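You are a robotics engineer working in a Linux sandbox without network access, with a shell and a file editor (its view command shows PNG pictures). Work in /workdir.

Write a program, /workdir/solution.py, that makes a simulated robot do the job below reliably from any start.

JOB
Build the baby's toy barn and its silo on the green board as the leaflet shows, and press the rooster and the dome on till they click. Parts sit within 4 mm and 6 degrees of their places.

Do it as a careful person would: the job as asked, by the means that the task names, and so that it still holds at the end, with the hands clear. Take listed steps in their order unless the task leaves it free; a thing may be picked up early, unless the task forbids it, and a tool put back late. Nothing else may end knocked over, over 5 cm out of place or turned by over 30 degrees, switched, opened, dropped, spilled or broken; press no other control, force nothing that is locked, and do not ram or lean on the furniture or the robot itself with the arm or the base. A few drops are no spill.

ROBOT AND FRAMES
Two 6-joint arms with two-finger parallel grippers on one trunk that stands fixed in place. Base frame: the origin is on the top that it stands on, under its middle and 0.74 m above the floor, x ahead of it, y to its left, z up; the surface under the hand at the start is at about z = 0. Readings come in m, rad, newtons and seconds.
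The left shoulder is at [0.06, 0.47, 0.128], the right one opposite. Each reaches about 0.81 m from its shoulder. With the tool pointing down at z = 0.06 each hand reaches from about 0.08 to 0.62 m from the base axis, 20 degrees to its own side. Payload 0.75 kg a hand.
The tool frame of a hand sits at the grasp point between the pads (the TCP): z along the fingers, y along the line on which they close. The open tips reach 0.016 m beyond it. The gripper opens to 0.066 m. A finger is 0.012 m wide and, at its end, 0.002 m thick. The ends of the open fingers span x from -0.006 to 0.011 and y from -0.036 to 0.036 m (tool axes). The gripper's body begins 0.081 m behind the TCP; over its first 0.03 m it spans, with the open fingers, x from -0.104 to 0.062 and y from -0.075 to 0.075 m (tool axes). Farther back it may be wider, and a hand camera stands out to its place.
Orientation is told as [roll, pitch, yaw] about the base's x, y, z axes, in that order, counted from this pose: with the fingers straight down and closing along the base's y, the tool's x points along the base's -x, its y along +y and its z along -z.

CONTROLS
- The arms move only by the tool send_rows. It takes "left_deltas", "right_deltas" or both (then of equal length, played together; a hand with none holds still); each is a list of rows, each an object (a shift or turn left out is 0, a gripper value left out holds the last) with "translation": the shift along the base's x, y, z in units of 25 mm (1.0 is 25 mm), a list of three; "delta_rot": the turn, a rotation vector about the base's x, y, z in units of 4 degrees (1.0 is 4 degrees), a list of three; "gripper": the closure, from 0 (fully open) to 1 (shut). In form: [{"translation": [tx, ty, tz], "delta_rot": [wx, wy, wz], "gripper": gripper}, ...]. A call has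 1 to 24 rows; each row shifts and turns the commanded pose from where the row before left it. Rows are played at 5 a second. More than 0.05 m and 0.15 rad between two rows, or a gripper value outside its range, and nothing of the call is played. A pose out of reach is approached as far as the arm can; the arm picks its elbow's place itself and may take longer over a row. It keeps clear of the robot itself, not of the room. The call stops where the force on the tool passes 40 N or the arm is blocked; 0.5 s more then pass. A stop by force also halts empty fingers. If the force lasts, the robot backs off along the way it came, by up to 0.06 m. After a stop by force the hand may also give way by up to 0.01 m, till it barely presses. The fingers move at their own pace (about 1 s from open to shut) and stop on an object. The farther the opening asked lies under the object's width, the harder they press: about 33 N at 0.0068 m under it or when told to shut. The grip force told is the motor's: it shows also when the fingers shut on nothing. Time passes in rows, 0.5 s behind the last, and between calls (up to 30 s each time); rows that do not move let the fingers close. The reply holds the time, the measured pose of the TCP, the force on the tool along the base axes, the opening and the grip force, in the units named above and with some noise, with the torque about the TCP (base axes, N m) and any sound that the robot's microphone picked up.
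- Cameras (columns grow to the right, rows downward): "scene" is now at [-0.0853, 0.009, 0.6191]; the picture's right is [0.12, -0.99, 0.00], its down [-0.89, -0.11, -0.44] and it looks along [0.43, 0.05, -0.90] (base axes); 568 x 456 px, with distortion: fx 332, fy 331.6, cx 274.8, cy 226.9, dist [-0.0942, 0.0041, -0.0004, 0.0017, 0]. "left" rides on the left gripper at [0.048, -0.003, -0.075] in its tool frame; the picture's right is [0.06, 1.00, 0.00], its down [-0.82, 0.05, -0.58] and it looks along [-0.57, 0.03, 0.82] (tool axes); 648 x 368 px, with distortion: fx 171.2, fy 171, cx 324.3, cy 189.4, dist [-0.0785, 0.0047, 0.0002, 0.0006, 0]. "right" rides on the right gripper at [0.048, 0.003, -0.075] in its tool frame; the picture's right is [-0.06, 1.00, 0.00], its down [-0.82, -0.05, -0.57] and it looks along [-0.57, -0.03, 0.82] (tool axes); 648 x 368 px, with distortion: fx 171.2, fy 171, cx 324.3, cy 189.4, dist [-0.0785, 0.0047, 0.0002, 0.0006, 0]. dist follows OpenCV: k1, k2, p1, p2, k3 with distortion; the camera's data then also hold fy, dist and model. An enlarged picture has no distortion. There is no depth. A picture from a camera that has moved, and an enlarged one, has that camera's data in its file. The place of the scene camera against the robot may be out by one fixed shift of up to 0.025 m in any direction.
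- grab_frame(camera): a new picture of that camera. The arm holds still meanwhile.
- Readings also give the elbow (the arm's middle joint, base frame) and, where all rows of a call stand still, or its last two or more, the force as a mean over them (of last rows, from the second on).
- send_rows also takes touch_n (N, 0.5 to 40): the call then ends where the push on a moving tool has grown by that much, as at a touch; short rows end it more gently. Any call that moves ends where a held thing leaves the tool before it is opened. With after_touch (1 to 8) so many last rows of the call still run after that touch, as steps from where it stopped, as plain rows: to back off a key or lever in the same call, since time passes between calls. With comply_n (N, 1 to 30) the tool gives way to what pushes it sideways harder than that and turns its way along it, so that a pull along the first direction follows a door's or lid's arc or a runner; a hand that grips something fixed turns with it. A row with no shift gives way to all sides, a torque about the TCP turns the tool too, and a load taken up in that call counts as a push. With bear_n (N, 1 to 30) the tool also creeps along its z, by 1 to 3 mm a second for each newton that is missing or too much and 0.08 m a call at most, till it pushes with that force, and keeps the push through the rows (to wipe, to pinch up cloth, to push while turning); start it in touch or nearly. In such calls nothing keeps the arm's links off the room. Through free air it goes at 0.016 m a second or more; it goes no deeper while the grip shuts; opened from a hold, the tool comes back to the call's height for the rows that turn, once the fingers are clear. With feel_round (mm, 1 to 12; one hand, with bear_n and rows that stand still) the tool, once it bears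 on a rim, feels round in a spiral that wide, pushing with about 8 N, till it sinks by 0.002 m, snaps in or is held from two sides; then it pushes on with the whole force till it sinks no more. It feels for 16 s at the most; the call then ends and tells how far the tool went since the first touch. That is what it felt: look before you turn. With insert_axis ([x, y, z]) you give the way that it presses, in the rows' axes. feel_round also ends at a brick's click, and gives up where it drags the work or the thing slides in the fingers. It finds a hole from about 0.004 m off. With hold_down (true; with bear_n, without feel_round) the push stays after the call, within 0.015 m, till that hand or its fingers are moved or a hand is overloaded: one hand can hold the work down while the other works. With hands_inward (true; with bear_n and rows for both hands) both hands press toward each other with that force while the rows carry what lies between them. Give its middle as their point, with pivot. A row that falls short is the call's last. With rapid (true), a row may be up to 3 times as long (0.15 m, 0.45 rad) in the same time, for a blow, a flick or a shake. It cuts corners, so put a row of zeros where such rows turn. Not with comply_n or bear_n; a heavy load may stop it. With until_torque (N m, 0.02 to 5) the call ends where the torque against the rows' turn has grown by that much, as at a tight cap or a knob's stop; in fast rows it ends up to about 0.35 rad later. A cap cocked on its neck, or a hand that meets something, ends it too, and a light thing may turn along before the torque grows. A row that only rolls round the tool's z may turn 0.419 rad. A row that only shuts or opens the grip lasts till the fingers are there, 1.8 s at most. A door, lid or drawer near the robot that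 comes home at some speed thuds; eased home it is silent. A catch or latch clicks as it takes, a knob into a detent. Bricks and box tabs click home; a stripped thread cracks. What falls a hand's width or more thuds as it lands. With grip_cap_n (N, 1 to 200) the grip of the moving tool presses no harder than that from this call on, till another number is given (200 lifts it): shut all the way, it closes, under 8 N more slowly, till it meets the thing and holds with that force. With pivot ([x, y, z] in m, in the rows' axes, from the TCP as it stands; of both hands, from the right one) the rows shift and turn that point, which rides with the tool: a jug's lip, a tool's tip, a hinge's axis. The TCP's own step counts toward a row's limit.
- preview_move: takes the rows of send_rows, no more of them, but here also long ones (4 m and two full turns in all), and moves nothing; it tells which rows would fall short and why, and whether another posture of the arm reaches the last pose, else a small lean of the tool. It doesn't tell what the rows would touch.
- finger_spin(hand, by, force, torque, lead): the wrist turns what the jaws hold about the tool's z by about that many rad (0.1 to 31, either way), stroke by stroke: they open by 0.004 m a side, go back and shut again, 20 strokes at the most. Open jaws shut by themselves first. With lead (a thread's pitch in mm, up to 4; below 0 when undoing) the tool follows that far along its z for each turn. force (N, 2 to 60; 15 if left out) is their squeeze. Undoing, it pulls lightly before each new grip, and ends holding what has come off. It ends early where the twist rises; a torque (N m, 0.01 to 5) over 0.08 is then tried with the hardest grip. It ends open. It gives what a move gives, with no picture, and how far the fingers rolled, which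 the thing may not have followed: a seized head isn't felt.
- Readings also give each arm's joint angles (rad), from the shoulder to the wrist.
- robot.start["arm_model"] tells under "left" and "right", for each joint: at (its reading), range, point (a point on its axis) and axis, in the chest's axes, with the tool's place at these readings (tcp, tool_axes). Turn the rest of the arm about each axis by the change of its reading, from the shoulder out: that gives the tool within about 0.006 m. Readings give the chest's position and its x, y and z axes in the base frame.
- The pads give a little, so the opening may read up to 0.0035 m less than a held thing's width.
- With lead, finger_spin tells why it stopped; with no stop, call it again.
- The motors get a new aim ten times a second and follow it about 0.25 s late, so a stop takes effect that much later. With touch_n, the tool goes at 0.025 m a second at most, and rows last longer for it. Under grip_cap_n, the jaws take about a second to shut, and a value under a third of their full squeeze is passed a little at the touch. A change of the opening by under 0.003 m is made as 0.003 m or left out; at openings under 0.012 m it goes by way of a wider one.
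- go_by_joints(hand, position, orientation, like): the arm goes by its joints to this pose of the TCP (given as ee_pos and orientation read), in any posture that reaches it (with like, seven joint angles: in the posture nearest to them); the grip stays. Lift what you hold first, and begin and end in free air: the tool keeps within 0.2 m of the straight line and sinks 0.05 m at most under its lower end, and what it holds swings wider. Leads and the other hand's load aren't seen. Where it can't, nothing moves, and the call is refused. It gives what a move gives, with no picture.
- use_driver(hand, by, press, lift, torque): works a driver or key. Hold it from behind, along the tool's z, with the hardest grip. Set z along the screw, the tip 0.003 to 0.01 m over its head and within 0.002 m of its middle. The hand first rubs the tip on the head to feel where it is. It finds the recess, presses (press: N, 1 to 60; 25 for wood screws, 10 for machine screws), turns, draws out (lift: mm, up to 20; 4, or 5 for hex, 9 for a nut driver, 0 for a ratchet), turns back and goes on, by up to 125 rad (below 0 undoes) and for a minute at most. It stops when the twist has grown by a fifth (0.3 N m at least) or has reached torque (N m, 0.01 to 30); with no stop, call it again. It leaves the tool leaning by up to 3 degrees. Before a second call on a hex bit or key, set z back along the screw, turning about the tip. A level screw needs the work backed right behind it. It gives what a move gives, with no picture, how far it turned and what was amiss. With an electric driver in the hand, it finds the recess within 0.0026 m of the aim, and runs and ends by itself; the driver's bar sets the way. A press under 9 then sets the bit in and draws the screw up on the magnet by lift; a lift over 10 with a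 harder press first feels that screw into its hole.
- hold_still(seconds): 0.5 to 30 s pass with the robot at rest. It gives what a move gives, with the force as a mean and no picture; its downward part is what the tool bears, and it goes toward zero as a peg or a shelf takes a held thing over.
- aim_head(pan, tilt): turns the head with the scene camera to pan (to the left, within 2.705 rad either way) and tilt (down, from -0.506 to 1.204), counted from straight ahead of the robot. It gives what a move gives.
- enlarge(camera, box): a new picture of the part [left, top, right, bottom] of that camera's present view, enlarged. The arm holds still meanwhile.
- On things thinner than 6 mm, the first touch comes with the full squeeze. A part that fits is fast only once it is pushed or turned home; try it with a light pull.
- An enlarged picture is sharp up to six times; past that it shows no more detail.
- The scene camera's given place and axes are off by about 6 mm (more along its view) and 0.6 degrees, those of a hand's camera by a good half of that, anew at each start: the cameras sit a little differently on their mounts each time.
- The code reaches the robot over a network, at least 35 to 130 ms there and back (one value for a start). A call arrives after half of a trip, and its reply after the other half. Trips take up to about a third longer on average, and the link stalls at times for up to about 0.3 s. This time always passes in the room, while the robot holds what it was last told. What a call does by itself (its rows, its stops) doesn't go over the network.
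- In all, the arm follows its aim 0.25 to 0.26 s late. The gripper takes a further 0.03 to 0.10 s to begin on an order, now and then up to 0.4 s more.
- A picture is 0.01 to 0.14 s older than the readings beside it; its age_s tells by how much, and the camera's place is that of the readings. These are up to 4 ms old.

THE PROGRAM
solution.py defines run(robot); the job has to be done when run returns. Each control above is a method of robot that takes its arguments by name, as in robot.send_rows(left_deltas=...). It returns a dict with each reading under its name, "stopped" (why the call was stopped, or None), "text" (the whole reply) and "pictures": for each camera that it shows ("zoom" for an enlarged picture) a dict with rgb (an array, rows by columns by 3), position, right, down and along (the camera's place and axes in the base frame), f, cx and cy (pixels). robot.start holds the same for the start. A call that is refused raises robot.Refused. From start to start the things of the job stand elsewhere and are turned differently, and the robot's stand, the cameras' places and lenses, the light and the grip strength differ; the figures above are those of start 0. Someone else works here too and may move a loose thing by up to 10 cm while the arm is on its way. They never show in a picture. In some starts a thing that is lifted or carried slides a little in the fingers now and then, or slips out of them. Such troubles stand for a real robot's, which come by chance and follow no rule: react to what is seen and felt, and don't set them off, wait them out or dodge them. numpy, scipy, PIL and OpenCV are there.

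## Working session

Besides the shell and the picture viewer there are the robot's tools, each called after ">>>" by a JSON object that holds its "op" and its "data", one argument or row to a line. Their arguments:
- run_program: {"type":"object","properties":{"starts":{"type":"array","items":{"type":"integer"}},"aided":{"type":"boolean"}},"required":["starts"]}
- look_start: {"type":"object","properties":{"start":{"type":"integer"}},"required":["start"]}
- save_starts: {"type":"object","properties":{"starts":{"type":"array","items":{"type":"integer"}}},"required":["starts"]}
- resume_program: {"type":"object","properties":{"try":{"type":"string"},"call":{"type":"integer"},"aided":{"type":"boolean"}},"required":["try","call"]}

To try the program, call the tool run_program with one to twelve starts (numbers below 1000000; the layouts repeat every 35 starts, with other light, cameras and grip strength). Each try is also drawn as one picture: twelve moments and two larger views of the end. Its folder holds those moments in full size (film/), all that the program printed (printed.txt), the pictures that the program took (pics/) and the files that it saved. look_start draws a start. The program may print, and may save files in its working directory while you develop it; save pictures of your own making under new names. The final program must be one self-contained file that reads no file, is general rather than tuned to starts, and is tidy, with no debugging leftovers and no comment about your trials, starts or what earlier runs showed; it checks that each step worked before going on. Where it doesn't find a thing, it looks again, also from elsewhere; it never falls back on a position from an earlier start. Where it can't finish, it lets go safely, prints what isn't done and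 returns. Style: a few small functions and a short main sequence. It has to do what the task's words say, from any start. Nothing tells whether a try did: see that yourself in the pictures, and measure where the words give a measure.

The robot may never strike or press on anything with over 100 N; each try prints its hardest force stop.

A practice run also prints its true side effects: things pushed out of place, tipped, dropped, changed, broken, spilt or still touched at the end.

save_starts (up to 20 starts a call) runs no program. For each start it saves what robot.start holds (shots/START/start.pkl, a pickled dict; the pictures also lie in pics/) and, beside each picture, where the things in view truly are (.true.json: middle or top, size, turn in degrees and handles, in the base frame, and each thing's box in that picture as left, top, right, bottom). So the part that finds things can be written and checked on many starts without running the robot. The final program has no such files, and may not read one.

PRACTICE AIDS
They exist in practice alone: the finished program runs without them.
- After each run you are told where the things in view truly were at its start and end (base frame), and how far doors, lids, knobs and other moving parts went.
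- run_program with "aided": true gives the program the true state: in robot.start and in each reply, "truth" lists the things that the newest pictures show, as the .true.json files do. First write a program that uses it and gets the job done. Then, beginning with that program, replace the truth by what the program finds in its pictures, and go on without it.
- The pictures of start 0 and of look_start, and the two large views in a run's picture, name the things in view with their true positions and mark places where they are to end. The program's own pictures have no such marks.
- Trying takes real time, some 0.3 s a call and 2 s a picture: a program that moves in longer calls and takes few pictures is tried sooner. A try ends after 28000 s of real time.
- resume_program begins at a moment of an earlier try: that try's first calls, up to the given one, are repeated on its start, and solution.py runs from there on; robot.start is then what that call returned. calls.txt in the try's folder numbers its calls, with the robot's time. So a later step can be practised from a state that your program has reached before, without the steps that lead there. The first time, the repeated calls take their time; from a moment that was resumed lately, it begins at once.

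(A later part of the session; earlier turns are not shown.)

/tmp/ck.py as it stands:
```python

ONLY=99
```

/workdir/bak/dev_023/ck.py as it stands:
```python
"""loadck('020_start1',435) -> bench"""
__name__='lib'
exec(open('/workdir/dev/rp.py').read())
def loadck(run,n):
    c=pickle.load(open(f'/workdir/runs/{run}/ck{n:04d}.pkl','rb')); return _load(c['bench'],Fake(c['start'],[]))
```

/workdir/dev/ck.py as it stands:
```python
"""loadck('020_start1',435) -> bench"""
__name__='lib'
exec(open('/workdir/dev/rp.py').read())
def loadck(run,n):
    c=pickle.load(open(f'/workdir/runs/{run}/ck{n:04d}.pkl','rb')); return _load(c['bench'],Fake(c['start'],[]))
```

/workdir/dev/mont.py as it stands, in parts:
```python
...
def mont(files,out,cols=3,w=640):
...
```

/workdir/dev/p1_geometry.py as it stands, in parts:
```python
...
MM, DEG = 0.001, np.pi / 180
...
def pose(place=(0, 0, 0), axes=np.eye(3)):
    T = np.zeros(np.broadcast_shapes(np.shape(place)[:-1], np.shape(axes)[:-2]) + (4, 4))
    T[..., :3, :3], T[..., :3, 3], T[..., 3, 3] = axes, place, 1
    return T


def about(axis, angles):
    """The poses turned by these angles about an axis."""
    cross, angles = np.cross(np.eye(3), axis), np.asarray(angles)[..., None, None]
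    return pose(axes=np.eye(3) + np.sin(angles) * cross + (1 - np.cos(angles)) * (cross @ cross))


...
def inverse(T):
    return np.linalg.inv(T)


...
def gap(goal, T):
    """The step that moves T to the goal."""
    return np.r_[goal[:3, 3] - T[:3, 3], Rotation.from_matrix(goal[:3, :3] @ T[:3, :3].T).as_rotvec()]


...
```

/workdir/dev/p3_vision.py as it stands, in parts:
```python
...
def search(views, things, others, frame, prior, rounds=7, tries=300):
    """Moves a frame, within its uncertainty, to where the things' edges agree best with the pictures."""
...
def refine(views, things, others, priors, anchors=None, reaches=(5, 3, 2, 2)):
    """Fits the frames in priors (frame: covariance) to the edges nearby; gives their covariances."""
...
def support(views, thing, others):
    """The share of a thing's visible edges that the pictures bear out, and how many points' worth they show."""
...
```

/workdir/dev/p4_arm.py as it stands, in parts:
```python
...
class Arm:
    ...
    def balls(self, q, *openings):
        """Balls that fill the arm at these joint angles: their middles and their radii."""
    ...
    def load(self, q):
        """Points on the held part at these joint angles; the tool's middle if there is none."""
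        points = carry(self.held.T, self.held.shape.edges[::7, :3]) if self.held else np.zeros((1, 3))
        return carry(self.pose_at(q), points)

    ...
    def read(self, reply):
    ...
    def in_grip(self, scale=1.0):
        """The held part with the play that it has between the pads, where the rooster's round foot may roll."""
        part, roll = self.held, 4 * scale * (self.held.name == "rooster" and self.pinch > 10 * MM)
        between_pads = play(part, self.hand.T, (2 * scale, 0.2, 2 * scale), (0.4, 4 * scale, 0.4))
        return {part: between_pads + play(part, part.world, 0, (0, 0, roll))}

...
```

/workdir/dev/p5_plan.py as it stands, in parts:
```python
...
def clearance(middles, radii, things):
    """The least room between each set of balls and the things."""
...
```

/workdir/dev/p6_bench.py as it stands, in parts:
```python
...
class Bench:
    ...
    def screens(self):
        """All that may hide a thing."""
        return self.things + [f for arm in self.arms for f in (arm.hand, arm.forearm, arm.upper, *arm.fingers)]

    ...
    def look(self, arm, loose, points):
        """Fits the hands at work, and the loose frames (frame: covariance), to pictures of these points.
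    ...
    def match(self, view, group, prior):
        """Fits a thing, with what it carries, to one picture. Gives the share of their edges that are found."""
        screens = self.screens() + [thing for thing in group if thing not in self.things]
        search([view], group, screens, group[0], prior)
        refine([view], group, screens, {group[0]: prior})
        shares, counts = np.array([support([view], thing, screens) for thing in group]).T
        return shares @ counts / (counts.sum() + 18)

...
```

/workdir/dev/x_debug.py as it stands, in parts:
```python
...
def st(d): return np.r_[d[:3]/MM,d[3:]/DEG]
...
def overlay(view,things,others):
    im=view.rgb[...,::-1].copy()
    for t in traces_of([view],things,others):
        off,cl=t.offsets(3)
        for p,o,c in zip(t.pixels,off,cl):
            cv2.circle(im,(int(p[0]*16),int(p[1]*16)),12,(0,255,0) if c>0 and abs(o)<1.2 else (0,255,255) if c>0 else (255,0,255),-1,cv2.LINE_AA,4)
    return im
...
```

```bash
cd /workdir; ls runs/042_start170/film | head -20; ls runs/042_start170/ck* | tr '\n' ' '; sed -n 725,770p runs/042_start170/calls.txt | cut -c1-150; python3 dev/rp.py 042_start170 L156 L157 L162 L163 2>&1 | tail -8
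```

```text
00_0s.png
01_35s.png
02_95s.png
03_152s.png
04_246s.png
05_341s.png
06_546s.png
07_757s.png
08_935s.png
09_1092s.png
10_1348s.png
11_1575s.png
runs/042_start170/ck0052.pkl runs/042_start170/ck0094.pkl runs/042_start170/ck0137.pkl runs/042_start170/ck0178.pkl runs/042_start170/ck0221.pkl runs/042_start170/ck0277.pkl runs/042_start170/ck0353.pkl runs/042_start170/ck0420.pkl runs/042_start170/ck0481.pkl runs/042_start170/ck0528.pkl runs/042_start170/ck0591.pkl runs/042_start170/ck0595.pkl runs/042_start170/ck0609.pkl runs/042_start170/ck0656.pkl runs/042_start170/ck0720.pkl runs/042_start170/ck0751.pkl runs/042_start170/ck0764.pkl runs/042_start170/ck0821.pkl runs/042_start170/ck0908.pkl runs/042_start170/ck0930.pkl runs/042_start170/ck1002.pkl runs/042_start170/ck1053.pkl runs/042_start170/ck1111.pkl 725 1012.7 s enlarge
726 1014.6 s send_rows
727 1014.6 s enlarge
728 1014.8 s enlarge
729 1016.8 s send_rows
730 1018.2 s send_rows
731 1021.8 s send_rows
732 1021.9 s enlarge
733 1022.0 s enlarge
734 1029.8 s send_rows
735 1029.9 s enlarge
736 1030.0 s enlarge
737 1034.1 s send_rows
738 1035.1 s send_rows
739 1036.1 s send_rows
740 1037.1 s send_rows
741 1038.1 s send_rows
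742 1039.1 s send_rows
743 1040.1 s send_rows
744 1041.1 s send_rows
745 1042.1 s send_rows
746 1043.5 s send_rows
747 1045.5 s send_rows
748 1051.6 s send_rows
749 1055.9 s send_rows
750 1056.0 s enlarge
751 1056.1 s enlarge
752 1059.0 s hold_still
753 1060.2 s send_rows
754 1062.2 s send_rows
755 1066.4 s send_rows
756 1067.2 s go_by_joints
757 1068.0 s go_by_joints
758 1068.1 s enlarge
759 1068.9 s enlarge
760 1070.1 s aim_head
761 1070.2 s enlarge
762 1070.8 s enlarge
763 1072.1 s aim_head
764 1072.2 s enlarge
765 1077.3 s send_rows
766 1077.4 s enlarge
767 1077.5 s enlarge
768 1079.4 s send_rows
769 1079.5 s enlarge
770 1079.6 s enlarge
L156 hand [ 0.2  0.8 -0.7 -0.2  0.2 -0.1] dome[-0.2  0.   0.2 -0.  -5.4  0. ]0.54/88
L157 hand [ 0.1 -0.3 -0.1  0.1  0.1 -0.1] dome[-1.2  0.2  0.  -0.  -0.  -0. ]0.04/57
L162 hand [ 1.8 -1.  -1.   0.1 -0.1 -0. ] board[ 0.3  0.  -0.3 -0.   0.   0.1]0.76/326 dome[-0.3 -0.   1.4 -0.   0.1 -0. ]0.66/124
L163 hand [-0.3  0.8  0.8 -0.1  0.   0.1] board[ 0.   0.   0.1 -0.   0.   0.2]0.74/99 dome[ 0.1  0.1 -2.4 -0.1 -1.6 -0. ]0.78/122
```

View /workdir/runs/042_start170/film.png

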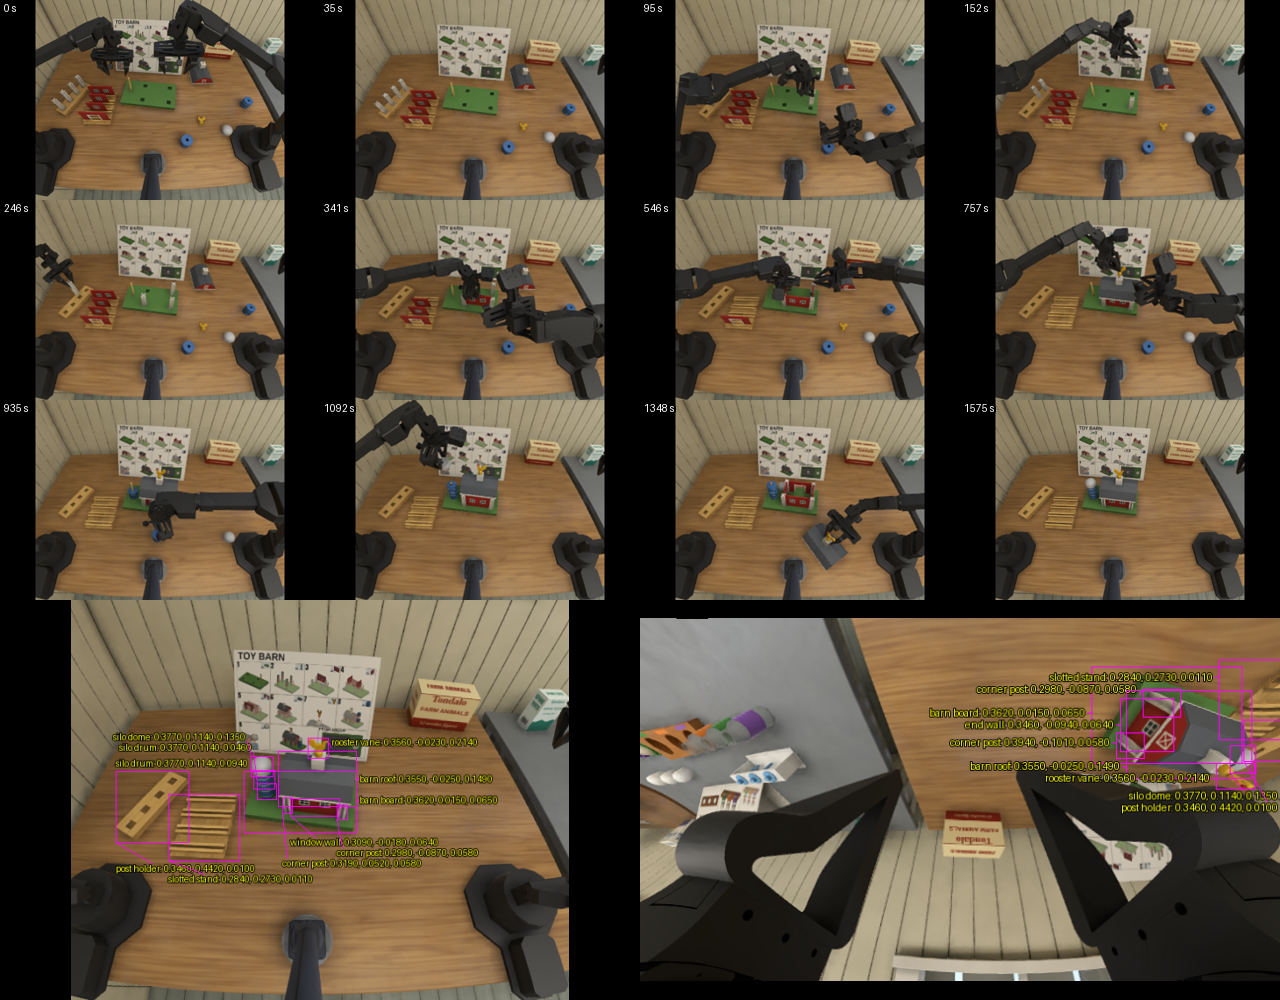

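View /workdir/view/a.jpg

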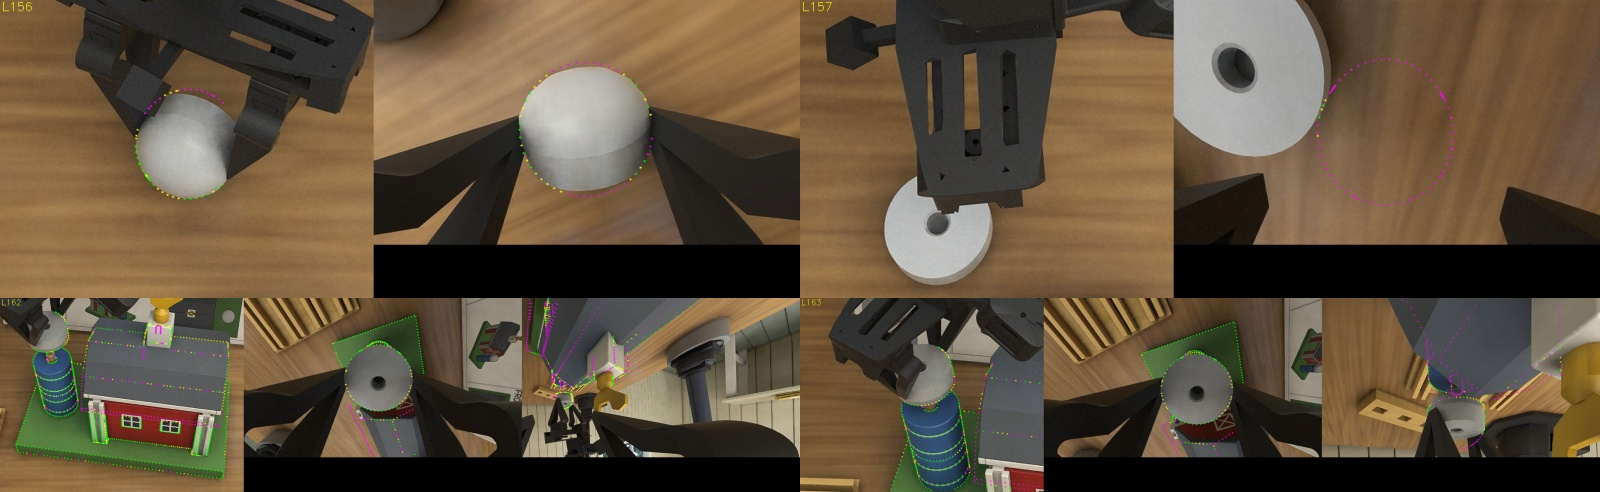

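```bash
cd /workdir; cat > /tmp/a.py <<'E'
exec(open('/workdir/dev/ck.py').read())
np.set_printoptions(precision=1,suppress=True)
for tag in ('L156','L157','L162','L163'):
    b,pics=load('042_start170',tag)
    arm=b.args[0]
    print(tag,arm.name,'tcp',arm.hand.place*1000,'z',arm.hand.T[:3,2]*10,'x',arm.hand.T[:3,0]*10,'q',arm.joints*10)
    for t in b.things:
        if t.name in('roof','rooster','dome','drum'):
            m,r=arm.balls(arm.joints,arm.width)
            room=[clearance(m[i:i+1],r[i:i+1],[t]) for i in range(len(r))]
            i=int(np.argmin(room))
            print('   ',t.name,t.place*1000,t.parent and t.parent.name,'room %.1f ball %d of %d'%(room[i]*1000,i,len(r)))
E
python3 /tmp/a.py;  awk '/STEP 10/{f=1} /STEP 13/{f=0} f' runs/042_start170/log.txt | grep -E '====|PLACED|LEG|Mishap|SOUND|^S|settle' | cut -c1-160
```

```text
L156 right tcp [135.7  68.7  53.5] z [-3.   1.3 -9.5] x [-8.7  3.7  3.3] q [12.8  6.6 12.1  3.8 12.8 15.7]
    roof [353.5 -14.2 102. ] board room 25.2 ball 58 of 72
    drum [373.5 123.9  70.8] board room 60.0 ball 0 of 72
    dome [132.9  70.1  32.7]  room -0.6 ball 26 of 72
    rooster [353.3 -14.4 188.5] roof room 60.0 ball 0 of 72
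    drum [373.4 124.1  22.8] board room 60.0 ball 0 of 72
L157 left tcp [133.4  69.1  76.7] z [ -0.    0.3 -10. ] x [-1.1  9.9  0.3] q [-13.7   3.   16.9  -0.5  11.7   0.4]
    roof [353.5 -14.2 102. ] board room 60.0 ball 0 of 72
    drum [373.5 123.9  70.8] board room 60.0 ball 0 of 72
    dome [132.7  74.9   0. ] None room 34.0 ball 27 of 72
    rooster [353.3 -14.4 188.5] roof room 60.0 ball 0 of 72
    drum [373.4 124.1  22.8] board room 60.0 ball 0 of 72
L162 left tcp [371.8 121.6 183. ] z [ 0.7  1.4 -9.9] x [4.6 8.7 1.6] q [-8.9  4.7 10.6  0.7 16.7 11.4]
    roof [354.1 -14.3 101.2] board room 30.3 ball 11 of 72
    drum [374.1 123.8  70.2] board room 47.9 ball 2 of 72
    dome [372.9 123.8 162.5]  room -2.2 ball 25 of 72
    drum [374.  124.1  22.2] board room 60.0 ball 0 of 72
    rooster [372.7 -18.1 193.8] None room 24.1 ball 58 of 72
L163 left tcp [373.9 122.9 164.9] z [ 1.1  1.2 -9.9] x [4.6 8.7 1.6] q [-8.8  4.3 11.8  0.8 15.5 11.3]
    roof [354.3 -14.2 101.1] board room 27.0 ball 14 of 72
    drum [374.2 123.9  70. ] board room 29.4 ball 25 of 72
    dome [375.7 124.5 142.9]  room -2.3 ball 25 of 72
    drum [374.1 124.1  22. ] board room 60.0 ball 0 of 72
    rooster [372.7 -18.1 193.8] None room 25.1 ball 58 of 72
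==== STEP 10 rooster call 528 t688
LEG rooster right cost 7.5 spot False axis [-0.  -1.  -0.1] [ 0.  11.2  4.7]
     settle 0 x1.2
     settle 0 z0.8
     settle 5 y-2.8 y-1.7 y-2.2 z1.5 z1.3 z0.7
  SOUND c585 heard: snap
PLACED rooster [-0.1  0.1  0.4 -0.2 -0.2 -0.1]
==== STEP 11 drum call 591 t780
LEG drum left cost 0.7 spot False axis [-0.3 -0.5 -0.8] [ 1.   1.8 41.1]
Mishap: the drum is not where it was
==== RECOVER call 595 t799
S128 c607 drum True [ 146.3 -209.8    0.7] yaw 0.9 up 1.00 pics 1 None
==== STEP 11 drum call 609 t820
LEG drum left cost 2.0 spot False axis [-0.1 -0.7 -0.7] [ 0.6  3.5 40.5]
     settle 0 x-0.9
     settle 1 x2.6 x0.8
PLACED drum [ 0.5 -0.2 -0.1  0.   0.1  0.1]
==== STEP 12 drum call 656 t887
LEG drum right cost 2.2 spot True axis [ 0.  0. -1.] [ 2.5  0.  41. ]
     settle 0 z-1.5
     settle 5 z4.8 z2.0 z1.9 z1.9 z1.8 z1.5
LEG drum left cost 0.2 spot False axis [-0.1  0.2 -1. ] [-0.5  0.9 41.4]
     settle 0 x0.3
     settle 1 x-3.4 z-1.1
PLACED drum [-0.7 -0.3 -0.1  0.   0.2  0.2]
```

```bash
cd /workdir; cat > /tmp/a.py <<'E'
__name__='lib'
exec(open('/workdir/dev/rp.py').read())
np.set_printoptions(precision=1,suppress=True)
ims=[]
for run,tag in [('042_start170','L154'),('042_start170','L155'),('042_start170','L156')]:
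    b,pics=load(run,tag)
    arm,fs,cs,points=b.args; loose=dict(zip(fs,cs)); part=fs[-1]
    views=b.look(arm,loose,points); s0=support(views,part,b.screens()); T0=part.T
    if arm.held:
        for ang in range(-120,121,30):
            pad=pose(np.array([2.5,0,11])*MM)
            part.T=pad@about(Y,ang*DEG)@inverse(pad)@T0
            pr=arm.in_grip(2)
            for n in (1,.1): search(views,[part],b.screens(),part,pr[part]*n)
            refine(views,[part],b.screens(),pr)
            print(tag,ang,'%.2f/%d'%support(views,part,b.screens()),st(gap(part.T,T0)))
        part.T=T0
    im=[overlay(v,[part],b.screens(),1) for v in views]; h=max(i.shape[0] for i in im)
    ims.append(np.hstack([np.pad(i,((0,h-i.shape[0]),(0,0),(0,0))) for i in im]))
mont(ims,'/workdir/view/a.jpg',1,1000)
E
python3 /tmp/a.py; grep -n "def dome_shape" -A16 dev/p2*.py; cat > /tmp/b.py <<'E'
import re,glob
n=0
for f in sorted(glob.glob('/workdir/runs/0[23][0-9]_start*/log.txt')+glob.glob('/workdir/runs/04*_start*/log.txt')):
    if int(f.split('/')[3][:3]) not in (26,28,34,38,39,41,42): continue
    L=open(f).read().split('\n'); 
    for i,l in enumerate(L):
        if l.startswith('LEG dome'):
            ls=[x for x in L[i:i+14] if re.match(r'L\d+ ',x)]
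            if len(ls)>=3 and 'dome' in ls[2]:
                s=re.findall(r'(\d\.\d\d)/(\d+)',ls[2].split('dome')[1]); n+=1
                tot=sum(float(a)*int(b) for a,b in s)/max(sum(int(b) for a,b in s),1)
                if tot<0.76: print(f.split('/')[3],l[9:],ls[2][:5],ls[2].split('dome')[1],'%.2f'%tot)
print(n)
E
python3 /tmp/b.py
```

```text
L155 -120 0.65/86 [  -4.2    0.2  -12.    -0.2 -102.5    0.3]
L155 -90 0.97/87 [ -5.1  -0.1  -7.5  -0.4 -67.2  -0.4]
L155 -60 0.98/86 [ -5.1  -0.1  -7.5  -0.2 -67.2  -0.6]
L155 -30 0.60/78 [ -3.6  -0.1  -1.2   0.1 -23.3   0.1]
L155 0 0.63/77 [ 0.4  0.1  0.2 -0.2  4.6  0.2]
L155 30 0.58/87 [ 7.4 -0.1  1.6  0.  38.   0.1]
L155 60 0.56/76 [ 9.   0.2  0.  -0.  60.  -0.1]
L155 90 0.51/79 [13.6 -0.2 -5.6  0.1 98.3  0.2]
L155 120 0.53/96 [ 14.9  -0.4 -10.    0.4 123.2   0.2]
L156 -120 0.71/104 [  -4.3   -0.2  -10.3   -0.  -106.8    0.1]
L156 -90 0.87/102 [ -5.7  -0.4  -6.6  -0.2 -63.6  -0.8]
L156 -60 0.86/101 [ -5.7  -0.5  -6.5  -0.  -63.6  -0.3]
L156 -30 0.58/93 [ -4.9  -0.3  -1.4   0.2 -31.6   0.1]
L156 0 0.61/85 [-1.8 -0.1  0.9  0.1 -8.7 -0. ]
L156 30 0.63/89 [ 1.4 -0.2  7.1 -0.  31.4  0.3]
L156 60 0.62/101 [ 7.5 -0.3  1.2 -0.  53.6  0.1]
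L156 90 0.41/132 [ 15.6   0.   -8.1   0.1 105.2  -0. ]
L156 120 0.59/131 [ 12.5  -0.4  -6.8   0.4 125.3   0.5]
105:def dome_shape():
106-    shape, angles = Shape(3), np.linspace(0, np.pi / 2, 16)
107-    profile = [(0, 0), (26, 0)] + list(zip(26 * np.cos(angles), 13 + 21 * np.sin(angles)))
108-    shape.lathe(profile, WHITE, count=90)
109-    shape.block(np.vstack([ring(*profile[i]) for i in (1, 2, 6, 10, 14)]))
110-    return shape
111-
112-
113-def finger_shape(side):
114-    """One finger in the tool's axes, with its pad at y = 0."""
115-    shape, mirror = Shape(1.5), np.array([1, side, 1])
116-    front, back = np.array([7.8, 0, 16]), np.array([-2.1, 0, 16])
117-    ridge, spine = np.array([2.04, 4.32, -10]), np.array([-3.54, 1, -10])
118-    for a, b, first, second in ((front, back, Z, -Y),
119-                                (front + 2 * Y, front + 2 * Y + 2 * ridge, np.cross(ridge, Y), np.cross(X, ridge)),
120-                                (back, back + 3 * spine, np.cross(Y, spine), np.cross(spine, X))):
121-        shape.edge(a * mirror, b * mirror, first * mirror, second * mirror, BLACK)
038_start135 right cost 7.8 spot True axis [-0.3 -0.3 -0.9] [ 5.3  4.5 18. ] L162  [-1.  0. -0.6 -0.  3.6 0. ]0.44/39,0.87/52 0.69
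042_start170 right cost 7.2 spot True axis [-0.3 -0.3 -0.9] [ 5.3  4.5 18. ] L155  [-3.2 0.1 1.5 -0.1 4.6 0. ]0.79/28,0.52/49 0.62
90
```

View /workdir/view/a.jpg

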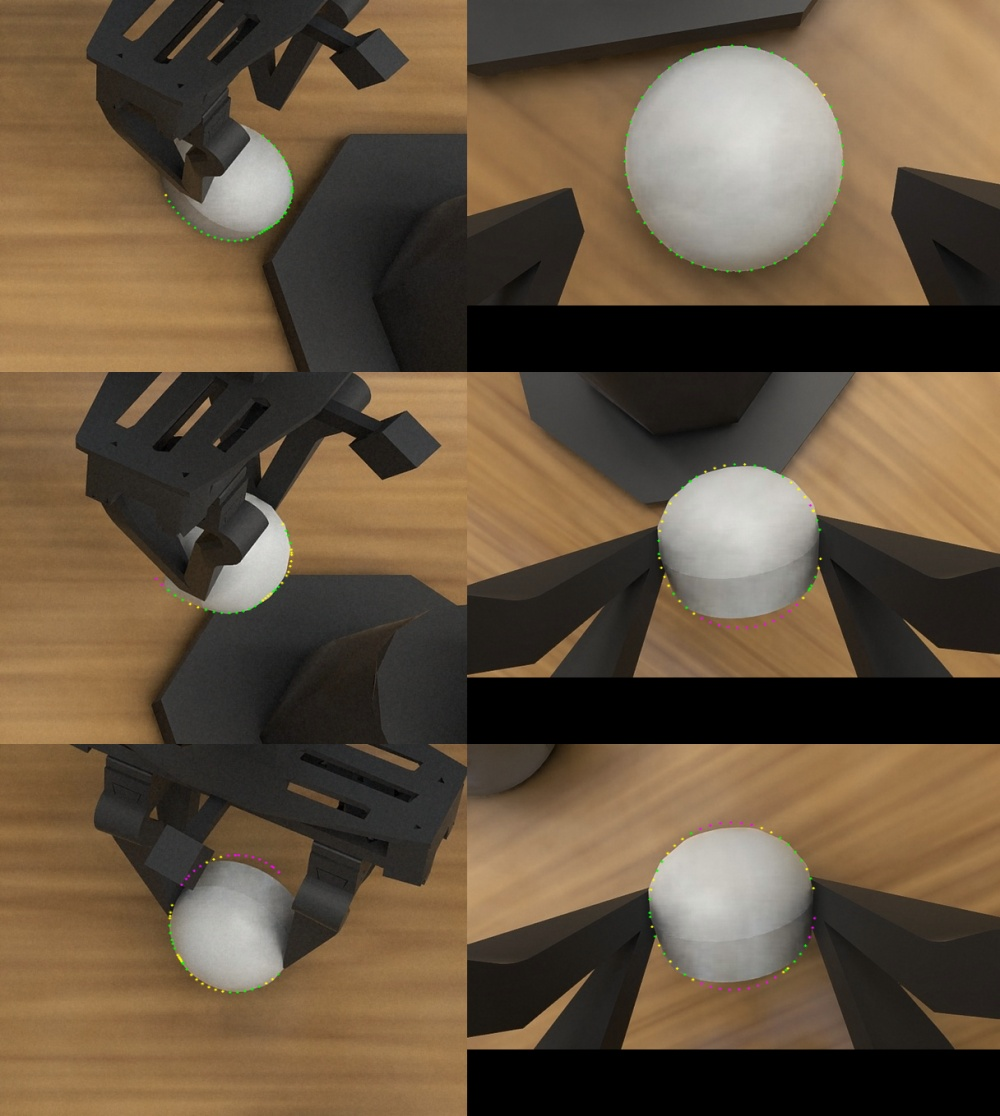

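```bash
cd /workdir; grep -E '^L1(7[6-9]|8[0-7]) ' runs/042_start170/log.txt | grep -oE '^L[0-9]+|roof\[[^]]*\][0-9./,]*' | paste - -; ls runs/042_start170/pics | tail -5; ls runs/042_start170/pics | wc -l; sed -n 1108,1122p runs/042_start170/calls.txt; sed -n 1,52p dev/x_debug.py; sed -n 85,120p dev/x_debug.py
```

```text
L176	roof[-0.1 1.1 1.8 1.9 -0.8 -0.8]0.30/337,0.32/257
L177	roof[-0.8 -1.1 0.1 1.5 0.3 -1.1]0.35/307,0.23/266
L178	roof[0.2 -3.3 1.8 4.2 -0.8 -0.4]0.38/154,0.38/232
L179	roof[-0.1 -11.  -0.4 -3.4  0.9  1.7]0.65/308,0.89/210
L180	roof[-0.6 -0.5 0.1 0.1 0.2 0.1]0.73/228,0.72/293
L181	roof[0.3 -1.1 0.2 -2.3 0.4 -0.3]0.00/0,0.64/223
L182	roof[-0.3 -0. -0.5 1.8 -0.4 0.5]0.80/308,0.93/254
L183	roof[0.3 -0.3 -0.9 -0.3 -0.2 0.1]0.54/36,0.72/308
L184	roof[0.3 0.5 0.7 0.8 -0.3 0.3]0.76/282,0.81/267
L185	roof[-0.4 -0.5 -0.3 -0.3 0.3 -0.3]0.77/308,0.75/232
L186	roof[-0.4 0.8 0.2 0.2 0.1 -0.2]0.77/250,0.77/297
L187	roof[0.5 -0.4 0.3 -1.9 -0.  0. ]0.00/0,0.64/235
991_zoom.png
993_zoom.json
993_zoom.png
994_zoom.json
994_zoom.png
1192
1108 1558.4 s send_rows
1109 1558.5 s enlarge
1110 1558.6 s enlarge
1111 1558.7 s enlarge
1112 1561.9 s hold_still
1113 1566.5 s send_rows
1114 1571.0 s send_rows
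1115 1571.8 s go_by_joints
1116 1572.6 s go_by_joints
1117 1572.7 s enlarge
1118 1574.5 s aim_head
1119 1574.6 s enlarge


# ================================================================ development only
import pickle, base64, traceback, time as _time
np.set_printoptions(precision=1, suppress=True, linewidth=200)
def st(d): return np.r_[d[:3]/MM,d[3:]/DEG]
def note(*a): print(*[st(x) if isinstance(x,np.ndarray) and x.shape==(6,) else x for x in a])
def overlay(view,things,others):
    im=view.rgb[...,::-1].copy()
    for t in traces_of([view],things,others):
        off,cl=t.offsets(3)
        for p,o,c in zip(t.pixels,off,cl):
            cv2.circle(im,(int(p[0]*16),int(p[1]*16)),12,(0,255,0) if c>0 and abs(o)<1.2 else (0,255,255) if c>0 else (255,0,255),-1,cv2.LINE_AA,4)
    return im
class Spy:
    def __init__(s,robot): s.r=robot; s.start=robot.start; s.Refused=robot.Refused; s.n=0; s.t=0; s.truth={}; s.pics=[]
    def __getattr__(s,name):
        def call(**k):
            r=getattr(s.r,name)(**k); s.n+=1; s.t=r.get('t',s.t); s.last=r
            if r.get('stopped'): print(f'  STOPPED c{s.n} t{s.t}',r['stopped'],'|',' '.join(l for l in r['text'].split('\n') if 'width' in l or 'contact' in l or 'ee_pos' in l or 'joint' in l))
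            for line in r['text'].split('\n'):
                if 'hear' in line.lower(): print(f'  SOUND c{s.n}',line)
                elif name=='send_rows' and not r.get('stopped') and not line.startswith(('left_','right_','t:','chest','head','truth','left joints','right joints')): print(f'  TEXT c{s.n}',line[:300])
            if name=='enlarge': s.pics.append(r['pictures']['zoom'])
            return r
        return call
def _save(b):
    ids={}; out=[]
    def enc(o):
        if isinstance(o,Spy): return ('robot',)
        for k,v in SHAPES.items():
            if o is v: return ('shape',k)
        if isinstance(o,(Bench,Arm,Frame,Shape)):
            if id(o) not in ids:
                ids[id(o)]=len(out); out.append(None); out[ids[id(o)]]=(type(o).__name__,{k:enc(v) for k,v in o.__dict__.items() if k not in('send',)})
            return ('ref',ids[id(o)])
        if isinstance(o,list): return ('list',[enc(v) for v in o])
        if isinstance(o,tuple): return ('tuple',[enc(v) for v in o])
        return ('raw',o)
    enc(b); return pickle.dumps(out)
def _load(out,robot):
    out=pickle.loads(out); objs=[object.__new__(globals()[n]) for n,_ in out]
    def dec(e):
        return robot if e[0]=='robot' else SHAPES[e[1]] if e[0]=='shape' else objs[e[1]] if e[0]=='ref' else [dec(v) for v in e[1]] if e[0]=='list' else tuple(dec(v) for v in e[1]) if e[0]=='tuple' else e[1]
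    for o,(n,d) in zip(objs,out):
        o.__dict__.update({k:dec(v) for k,v in d.items()})
    return objs[0]
def _lens(r): return {'pictures':{k:dict(p,rgb=np.zeros(p['rgb'].shape[:2]+(0,))) for k,p in r.start['pictures'].items()}}
def _snap(bench,*args):
    bench.args=list(args); s=_save(bench); del bench.args; bench.robot.pics.clear(); return s
def _keep(tag,snap,robot):
    pickle.dump((snap,_lens(robot),[dict(p,rgb=cv2.imencode('.jpg',p['rgb'],[1,95])[1]) for p in robot.pics]),open(f'{tag}.pkl','wb'))
_ck=globals().get('CK'); _ck=_ck and pickle.loads(base64.b64decode(_ck)); _only=globals().get('ONLY',99)
def _check(bench,what):
    r=bench.robot; print(f'==== {what} call {r.n} t{r.t:.0f}',flush=True)
    pickle.dump(dict(n=r.n,what=what,bench=_save(bench),start=_lens(r)),open(f'ck{r.n:04d}.pkl','wb'))
_build=build
def build(bench,step):
    _check(bench,f'STEP {STEPS.index(step)+1} {step[0]}')
    if STEPS.index(step)>=_only: raise Unfinished('enough')
    _build(bench,step)
_recover=recover
def recover(bench):
    _check(bench,'RECOVER'); _recover(bench)
if _ck:
    def prepare(bench):
        if _ck['what']=='RECOVER': recover(bench)
    def _init(self,robot):
        b=_load(_ck['bench'],robot); self.__dict__=b.__dict__; robot.start=_ck['start']; robot.n=_ck['n']
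    Bench.__init__=_init
_run=run
def run(robot):
    import sys, builtins
    log=open('log.txt','w'); brief=[]
    def quiet(*a,**k):
        line=' '.join(map(str,a)); log.write(line+'\n'); log.flush()
        if line.startswith(('Mishap','Stopped','Not done','Done','Traceback')): builtins.print(line[-600:])
    globals()['print']=quiet
    try: _run(Spy(robot))
    except Exception: print('Traceback '+traceback.format_exc())
```

```bash
cd /workdir; cat dev/p3*.py
```

```text
# ---------------------------------------------------------------- pictures

def ramp(value, none, full):
    return np.clip((value - none) / (full - none), 0, 1)


class View:
    """An undistorted picture: what colours it shows where, and the frame of its camera."""

    def __init__(self, picture, camera):
        self.camera, self.rgb = camera, picture["rgb"]
        self.f, self.centre = picture["f"], np.array([picture["cx"], picture["cy"]]) - 0.5
        self.size = np.array(self.rgb.shape[1::-1])
        logs = np.log(cv2.GaussianBlur(self.rgb.astype(np.float32), (0, 0), 0.8) + 6)
        light, red, blue = logs.mean(2), logs[..., 0] - logs[..., 1], logs[..., 2] - logs[..., 1]
        self.tones = np.dstack([light, red, blue])
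        plain = ramp(blue, -0.36, -0.24) * ramp(blue, 0.2, 0.1) * ramp(red, 0.26, 0.17) * ramp(red, -0.22, -0.12)
        self.colours = np.dstack([
            ramp(red, -0.02, -0.16) * ramp(blue, -0.1, -0.22),
            ramp(red, 0.5, 0.75),
            plain * ramp(light, 3.9, 4.3),
            plain * ramp(light, 3.5, 3.85) * ramp(light, 5.0, 4.8) * ramp(blue, -0.24, -0.12),
            ramp(blue, 0.08, 0.2) * ramp(red, -0.06, -0.18),
            ramp(blue, -0.24, -0.08) * ramp(red, 0.02, -0.1),
            ramp(blue, -0.8, -1.0) * ramp(red, 0.6, 0.45) * ramp(red, 0.0, 0.1),
            ramp(blue + 1.5 * red, -0.15, -0.35) * ramp(red, 0.0, 0.1),
            ramp(blue, -0.3, -0.5) * ramp(red, 0.6, 0.45) * ramp(red, 0.0, 0.12),
            ramp(light, 4.25, 3.95) * ramp(red, 0.6, 0.45)]).astype(np.float32)

    def project(self, points):
        local = carry(inverse(self.camera.world), points)
        depth = np.maximum(local[..., 2:], 1e-3)
        return local[..., :2] / depth * self.f + self.centre, depth[..., 0]

    def covers(self, pixels, margin=4):
        return np.all((pixels > margin) & (pixels < self.size - 1 - margin), axis=-1)

    def point_at(self, pixel, height):
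        """Where the ray through a pixel meets a level plane."""
        T = self.camera.world
        ray = T[:3, :3] @ np.r_[(np.array(pixel) - self.centre) / self.f, 1]
        return T[:3, 3] + ray * (height - T[2, 3]) / ray[2]


def hidden(eye, points, frame, margin):
    """Which points lie behind or in the blocks of a frame, when those are grown by a margin."""
    back = inverse(frame.world)
    eye, points = carry(back, eye), carry(back, points)
    result = np.zeros(len(points), bool)
    for planes in frame.shape.blocks:
        start = planes[:, :3] @ eye + planes[:, 3] - margin
        end = points @ planes[:, :3].T + planes[:, 3] - margin
        crossing = start / np.where(abs(start - end) < 1e-12, 1e-12, start - end)
        enter = np.where((start > 0) & (end <= 0), crossing, 0).max(1)
        leave = np.where((start <= 0) & (end > 0), crossing, 1).min(1)
        result |= (enter < leave) & ~((start > 0) & (end > 0)).any(1) & (start.max() > 0)
    return result


class Trace:
    """The edge points of one thing that a view should show."""

    def __init__(self, view, thing, others):
        self.view, self.thing = view, thing
        T, eye, edges = thing.world, view.camera.place, thing.shape.edges
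        rays = unit(edges[:, :3] - carry(inverse(T), eye))
        facing = -np.c_[(edges[:, 3:6] * rays).sum(1), (edges[:, 6:9] * rays).sum(1)]
        outline = (facing > 0).sum(1) == 1
        keep = outline | ((facing.min(1) > 0.12) & (edges[:, 12] > 0))
        edges, rays, facing, outline = edges[keep], rays[keep], facing[keep], outline[keep]
        first, second = edges[:, 3:6], edges[:, 6:9]
        across = unit(second * abs(facing[:, :1]) + np.where(outline, 1, -1)[:, None] * first * abs(facing[:, 1:]))
        bulge = np.where(outline[:, None], across, unit(first + second))
        inset = (first + second) / (1.001 + (first * second).sum(1, keepdims=True))
        points = carry(T, edges[:, :3] + edges[:, 11:12] * (bulge - inset))
        pixels, depth = view.project(points)
        keep = view.covers(pixels) & (depth > 0.02)
        for other in [thing] + [o for o in others if o is not thing]:
            if keep.any():
                keep[keep] = ~hidden(eye, points[keep], other, (-0.7 if other is thing else 0.5) * MM)
        self.points, self.pixels, self.depth, self.outline = points[keep], pixels[keep], depth[keep], outline[keep]
        self.scale = view.f * MM / self.depth       # pixels to the millimetre
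        self.normals = unit(across[keep] @ T[:3, :3].T @ view.camera.world[:3, :2])
        self.inner, self.outer = edges[keep, 9:11].astype(int).T
        self.lengths = np.linalg.norm(np.cross(unit(np.cross(first, second)), rays)[keep], axis=1)      # end-on is 0
        upward = (first - second)[keep] @ T[2, :3]
        self.shading = np.where(~self.outline & (abs(upward) > 0.6), np.sign(upward), 0)

    def motion(self, frame):
        """How each point's pixel moves with a step of the frame."""
        sign = int(self.thing.rides_on(frame)) - int(self.view.camera.rides_on(frame))
        if not sign:
            return np.zeros((len(self.points), 2, 6))
        axes = self.view.camera.world[:3, :3].T
        slopes = ((self.pixels - self.view.centre) / self.view.f)[:, :, None]
        shift = (axes[:2] - slopes * axes[2]) * (sign * self.view.f / self.depth)[:, None, None]
        return np.concatenate([shift, np.cross((self.points - frame.place)[:, None], shift)], axis=2)

    def flaws(self):
        """The errors (pixels) that all points may share: a shift of the picture, and a swelling of the outline."""
        return np.c_[0.2 * self.normals, self.outline * np.hypot(0.35, 0.1 * self.scale)]

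    def agreement(self, pixels, reach, chosen=slice(None)):
        """From 0 to 1: how much the picture at these pixels looks like each point's edge."""
        view, step = self.view, self.normals[chosen] * reach
        (u, v), (s, t) = (np.moveaxis(np.clip(np.rint(p), 0, view.size - 1).astype(int), -1, 0)
                          for p in (pixels - step, pixels + step))
        change = view.tones[v, u] - view.tones[t, s]
        contrast = np.linalg.norm(change, axis=-1)
        inside, outside = view.colours[v, u, self.inner[chosen]], view.colours[t, s, self.outer[chosen]]
        likeness = inside * np.where(self.outline[chosen], 1 - 0.4 * outside, outside)
        return likeness * contrast / (contrast + 0.12) * (change[..., 0] * self.shading[chosen] >= 0)

    def offsets(self, reach):
        """How far along its normal each point's edge is found (pixels), and how clear it is."""
        steps = np.arange(-reach - 1, reach + 1.01, 0.5)
        line = self.pixels[:, None] + steps[:, None] * self.normals[:, None]
        along = self.normals[:, None, ::-1] * [-1, 1]
        tones = sum(cv2.remap(self.view.tones, (line + k * along).astype(np.float32), None, cv2.INTER_LINEAR,
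                              borderMode=cv2.BORDER_REPLICATE) for k in (-1.5, 0, 1.5)) / 3
        slope = np.linalg.norm(np.gradient(np.exp(tones[..., :1] - 4.6) * (1 + tones * [0, 1, 1]), axis=1), axis=-1)
        peak = np.pad((slope[:, 1:-1] > slope[:, :-2]) & (slope[:, 1:-1] >= slope[:, 2:]), ((0, 0), (1, 1)))
        clear = self.agreement(line.swapaxes(0, 1), 2.0).T * peak * (slope > 0.008)
        best = np.clip((clear * np.exp(-0.5 * (steps / reach) ** 2)).argmax(1), 1, len(steps) - 2)
        rows = np.arange(len(best))
        before, here, after = (slope[rows, best + k] for k in (-1, 0, 1))
        fine = np.clip(0.5 * (before - after) / np.minimum(before - 2 * here + after, -1e-9), -1, 1)
        return steps[best] + 0.5 * fine, clear[rows, best] * (clear[rows, best] > 0.15)


def traces_of(views, things, others):
    traces = [Trace(view, thing, others) for view in views for thing in things]
    return [trace for trace in traces if len(trace.points) >= 4]


def search(views, things, others, frame, prior, rounds=7, tries=300):
    """Moves a frame, within its uncertainty, to where the things' edges agree best with the pictures."""
    traces = [t for t in traces_of(views, things, others) if t.motion(frame).any()]
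    if not traces:
        return 0.0
    share = min(1.0, 400 / sum(len(t.points) for t in traces))
    picks = [RANDOM.permutation(len(t.points))[:int(len(t.points) * share) + 1] for t in traces]
    motions = [t.motion(frame)[pick] for t, pick in zip(traces, picks)]
    mean, covariance, weight = np.zeros(6), prior * 1.5, np.linalg.inv(prior)
    for _ in range(rounds):
        steps = np.vstack([mean, RANDOM.multivariate_normal(mean, covariance, tries, method="eigh")])
        scores = []
        for trace, pick, motion in zip(traces, picks, motions):
            shifts = (motion @ steps.T).transpose(2, 0, 1)
            reach = np.clip(0.5 * (shifts * trace.normals[pick]).sum(2).std(0), 1.5, 12)[:, None]
            scores.append(trace.agreement(trace.pixels[pick] + shifts, reach, pick))
        score = np.hstack(scores).mean(1) - 0.002 * ((steps @ weight) * steps).sum(1)
        best = steps[np.argsort(-score)[:tries // 12]]
        mean, covariance = best.mean(0), 0.75 * np.cov(best.T) + 0.25 * covariance
    if score.max() > 0.12:
        frame.world = moved(frame.world, mean)
    return score.max()


def refine(views, things, others, priors, anchors=None, reaches=(5, 3, 2, 2)):
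    """Fits the frames in priors (frame: covariance) to the edges nearby; gives their covariances."""
    anchors = anchors or {frame: frame.T for frame in priors}
    for reach in reaches:
        traces = traces_of(views, things, others)
        if not traces:
            return priors
        misses, clear = np.hstack([trace.offsets(reach) for trace in traces])
        weights = clear / (1 + np.hstack([0.3 * trace.scale for trace in traces]) ** 2)
        rows = np.vstack([np.hstack([np.einsum("ni,nij->nj", t.normals, t.motion(f)) for f in priors]) for t in traces])
        rows = np.hstack([rows, block_diag(*[trace.flaws() for trace in traces])])
        belief = block_diag(*map(np.linalg.inv, priors.values()), np.eye(3 * len(traces)))
        pulls = [gap(anchors[f] if f.parent is None else f.parent.world @ anchors[f], f.world) for f in priors]
        pull, step = belief @ np.hstack(pulls + [np.zeros(3 * len(traces))]), np.zeros(len(belief))
        for scale in (1.0, 0.6, 0.4, 0.4):
            trust = weights / (1 + ((misses - rows @ step) / (scale * reach)) ** 2) ** 2
            information = rows.T @ (rows * trust[:, None]) + belief
            step = np.linalg.solve(information, rows.T @ (trust * misses) + pull)
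        for i, frame in enumerate(priors):
            frame.world = moved(frame.world, step[6 * i:6 * i + 6])
    covariance = np.linalg.inv(information)
    return {frame: covariance[6 * i:6 * i + 6, 6 * i:6 * i + 6] for i, frame in enumerate(priors)}


def support(views, thing, others):
    """The share of a thing's visible edges that the pictures bear out, and how many points' worth they show."""
    found, count = 0, 0
    for trace in traces_of(views, [thing], others):
        offsets, clear = trace.offsets(3)
        found += trace.lengths @ ((clear > 0) & (abs(offsets) < 1 + 0.4 * trace.scale))
        count += trace.lengths.sum()
    return found / max(count, 1), count


def silhouette(view, things, scale=1.0):
    """A mask of where the things lie in a view."""
    mask = np.zeros(np.rint(view.size[::-1] * scale).astype(int), np.uint8)
    for thing in things:
        for corners in thing.shape.corners:
            pixels, depth = view.project(carry(thing.world, corners))
            if depth.min() > 0.02:
                cv2.fillConvexPoly(mask, cv2.convexHull(np.rint((pixels + 0.5) * scale - 0.5).astype(np.int32)), 1)
    return mask


def guesses(view, root, members, colour, rests, known, bases):
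    """Poses of a frame at rest at which its members cover a patch of their colour, the likeliest first.

    The known things don't count as patches. The frame rests on the table, or on one of the bases.
    """
    patch = view.colours[..., colour] * (1 - cv2.dilate(silhouette(view, known), np.ones((3, 3), np.uint8)))
    _, _, facts, centres = cv2.connectedComponentsWithStats((patch > 0.5).astype(np.uint8))
    root.world = np.eye(4)
    corners = np.vstack([member.corners for member in members])
    middle, size = (corners.min(0) + corners.max(0)) / 2, np.linalg.norm(np.ptp(corners, axis=0))
    places, found = [], []
    for blob in 1 + np.argsort(-facts[1:, cv2.CC_STAT_AREA])[:40]:
        place = view.point_at(centres[blob], middle[2])
        span = size * view.f / view.project(place)[1]
        if (len(places) == 6 or facts[blob, cv2.CC_STAT_AREA] < (span / 12) ** 2 or not on_table(place)
                or any(np.linalg.norm(place - other) < size / 3 for other in places)
                or any(hidden(view.camera.place, place[None], thing, 0)[0] for thing in known)):
            continue
        places.append(place)
        scale = min(1.0, 60 / span)
        small = cv2.resize(patch, np.rint(view.size * scale).astype(int), interpolation=cv2.INTER_AREA)
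        for rest in rests:
            above = view.point_at(centres[blob], carry(rest, middle)[2] + BASE_TOP)
            if any(hidden(above, above[None] * [1, 1, 0], base, 0)[0] for base in bases):
                rest = raised(rest, BASE_TOP)
            height = carry(rest, middle)[2]
            centre = view.point_at(centres[blob], height)
            root.world = pose(centre - carry(rest, middle)) @ rest
            mask = silhouette(view, members, scale)
            if mask.sum() > 8:
                score, shift = best_shift(small, mask, int(span * scale / 2))
                found.append((score, pose(view.point_at(centres[blob] + shift / scale, height) - centre) @ root.world))
    return [T for score, T in sorted(found, key=lambda guess: -guess[0]) if score > 0.15]


def best_shift(patch, mask, reach):
    """The shift of a mask by which it covers the patch best and its surroundings least, and how well."""
    mask, patch = np.pad(mask, reach + 3), np.pad(patch, reach + 3)
    band = cv2.dilate(mask, np.ones((7, 7), np.uint8))
    x, y, w, h = cv2.boundingRect(band)
    kernel = (mask / mask.sum() - 0.8 * (band - mask) / (band - mask).sum())[y:y + h, x:x + w].astype(np.float32)
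    scores = cv2.matchTemplate(patch[y - reach:y + h + reach, x - reach:x + w + reach], kernel, cv2.TM_CCORR)
    _, score, _, place = cv2.minMaxLoc(scores)
    return score, np.array(place) - reach


def on_table(place):
    return -0.06 < place[0] < 0.78 and abs(place[1]) < 0.76
```

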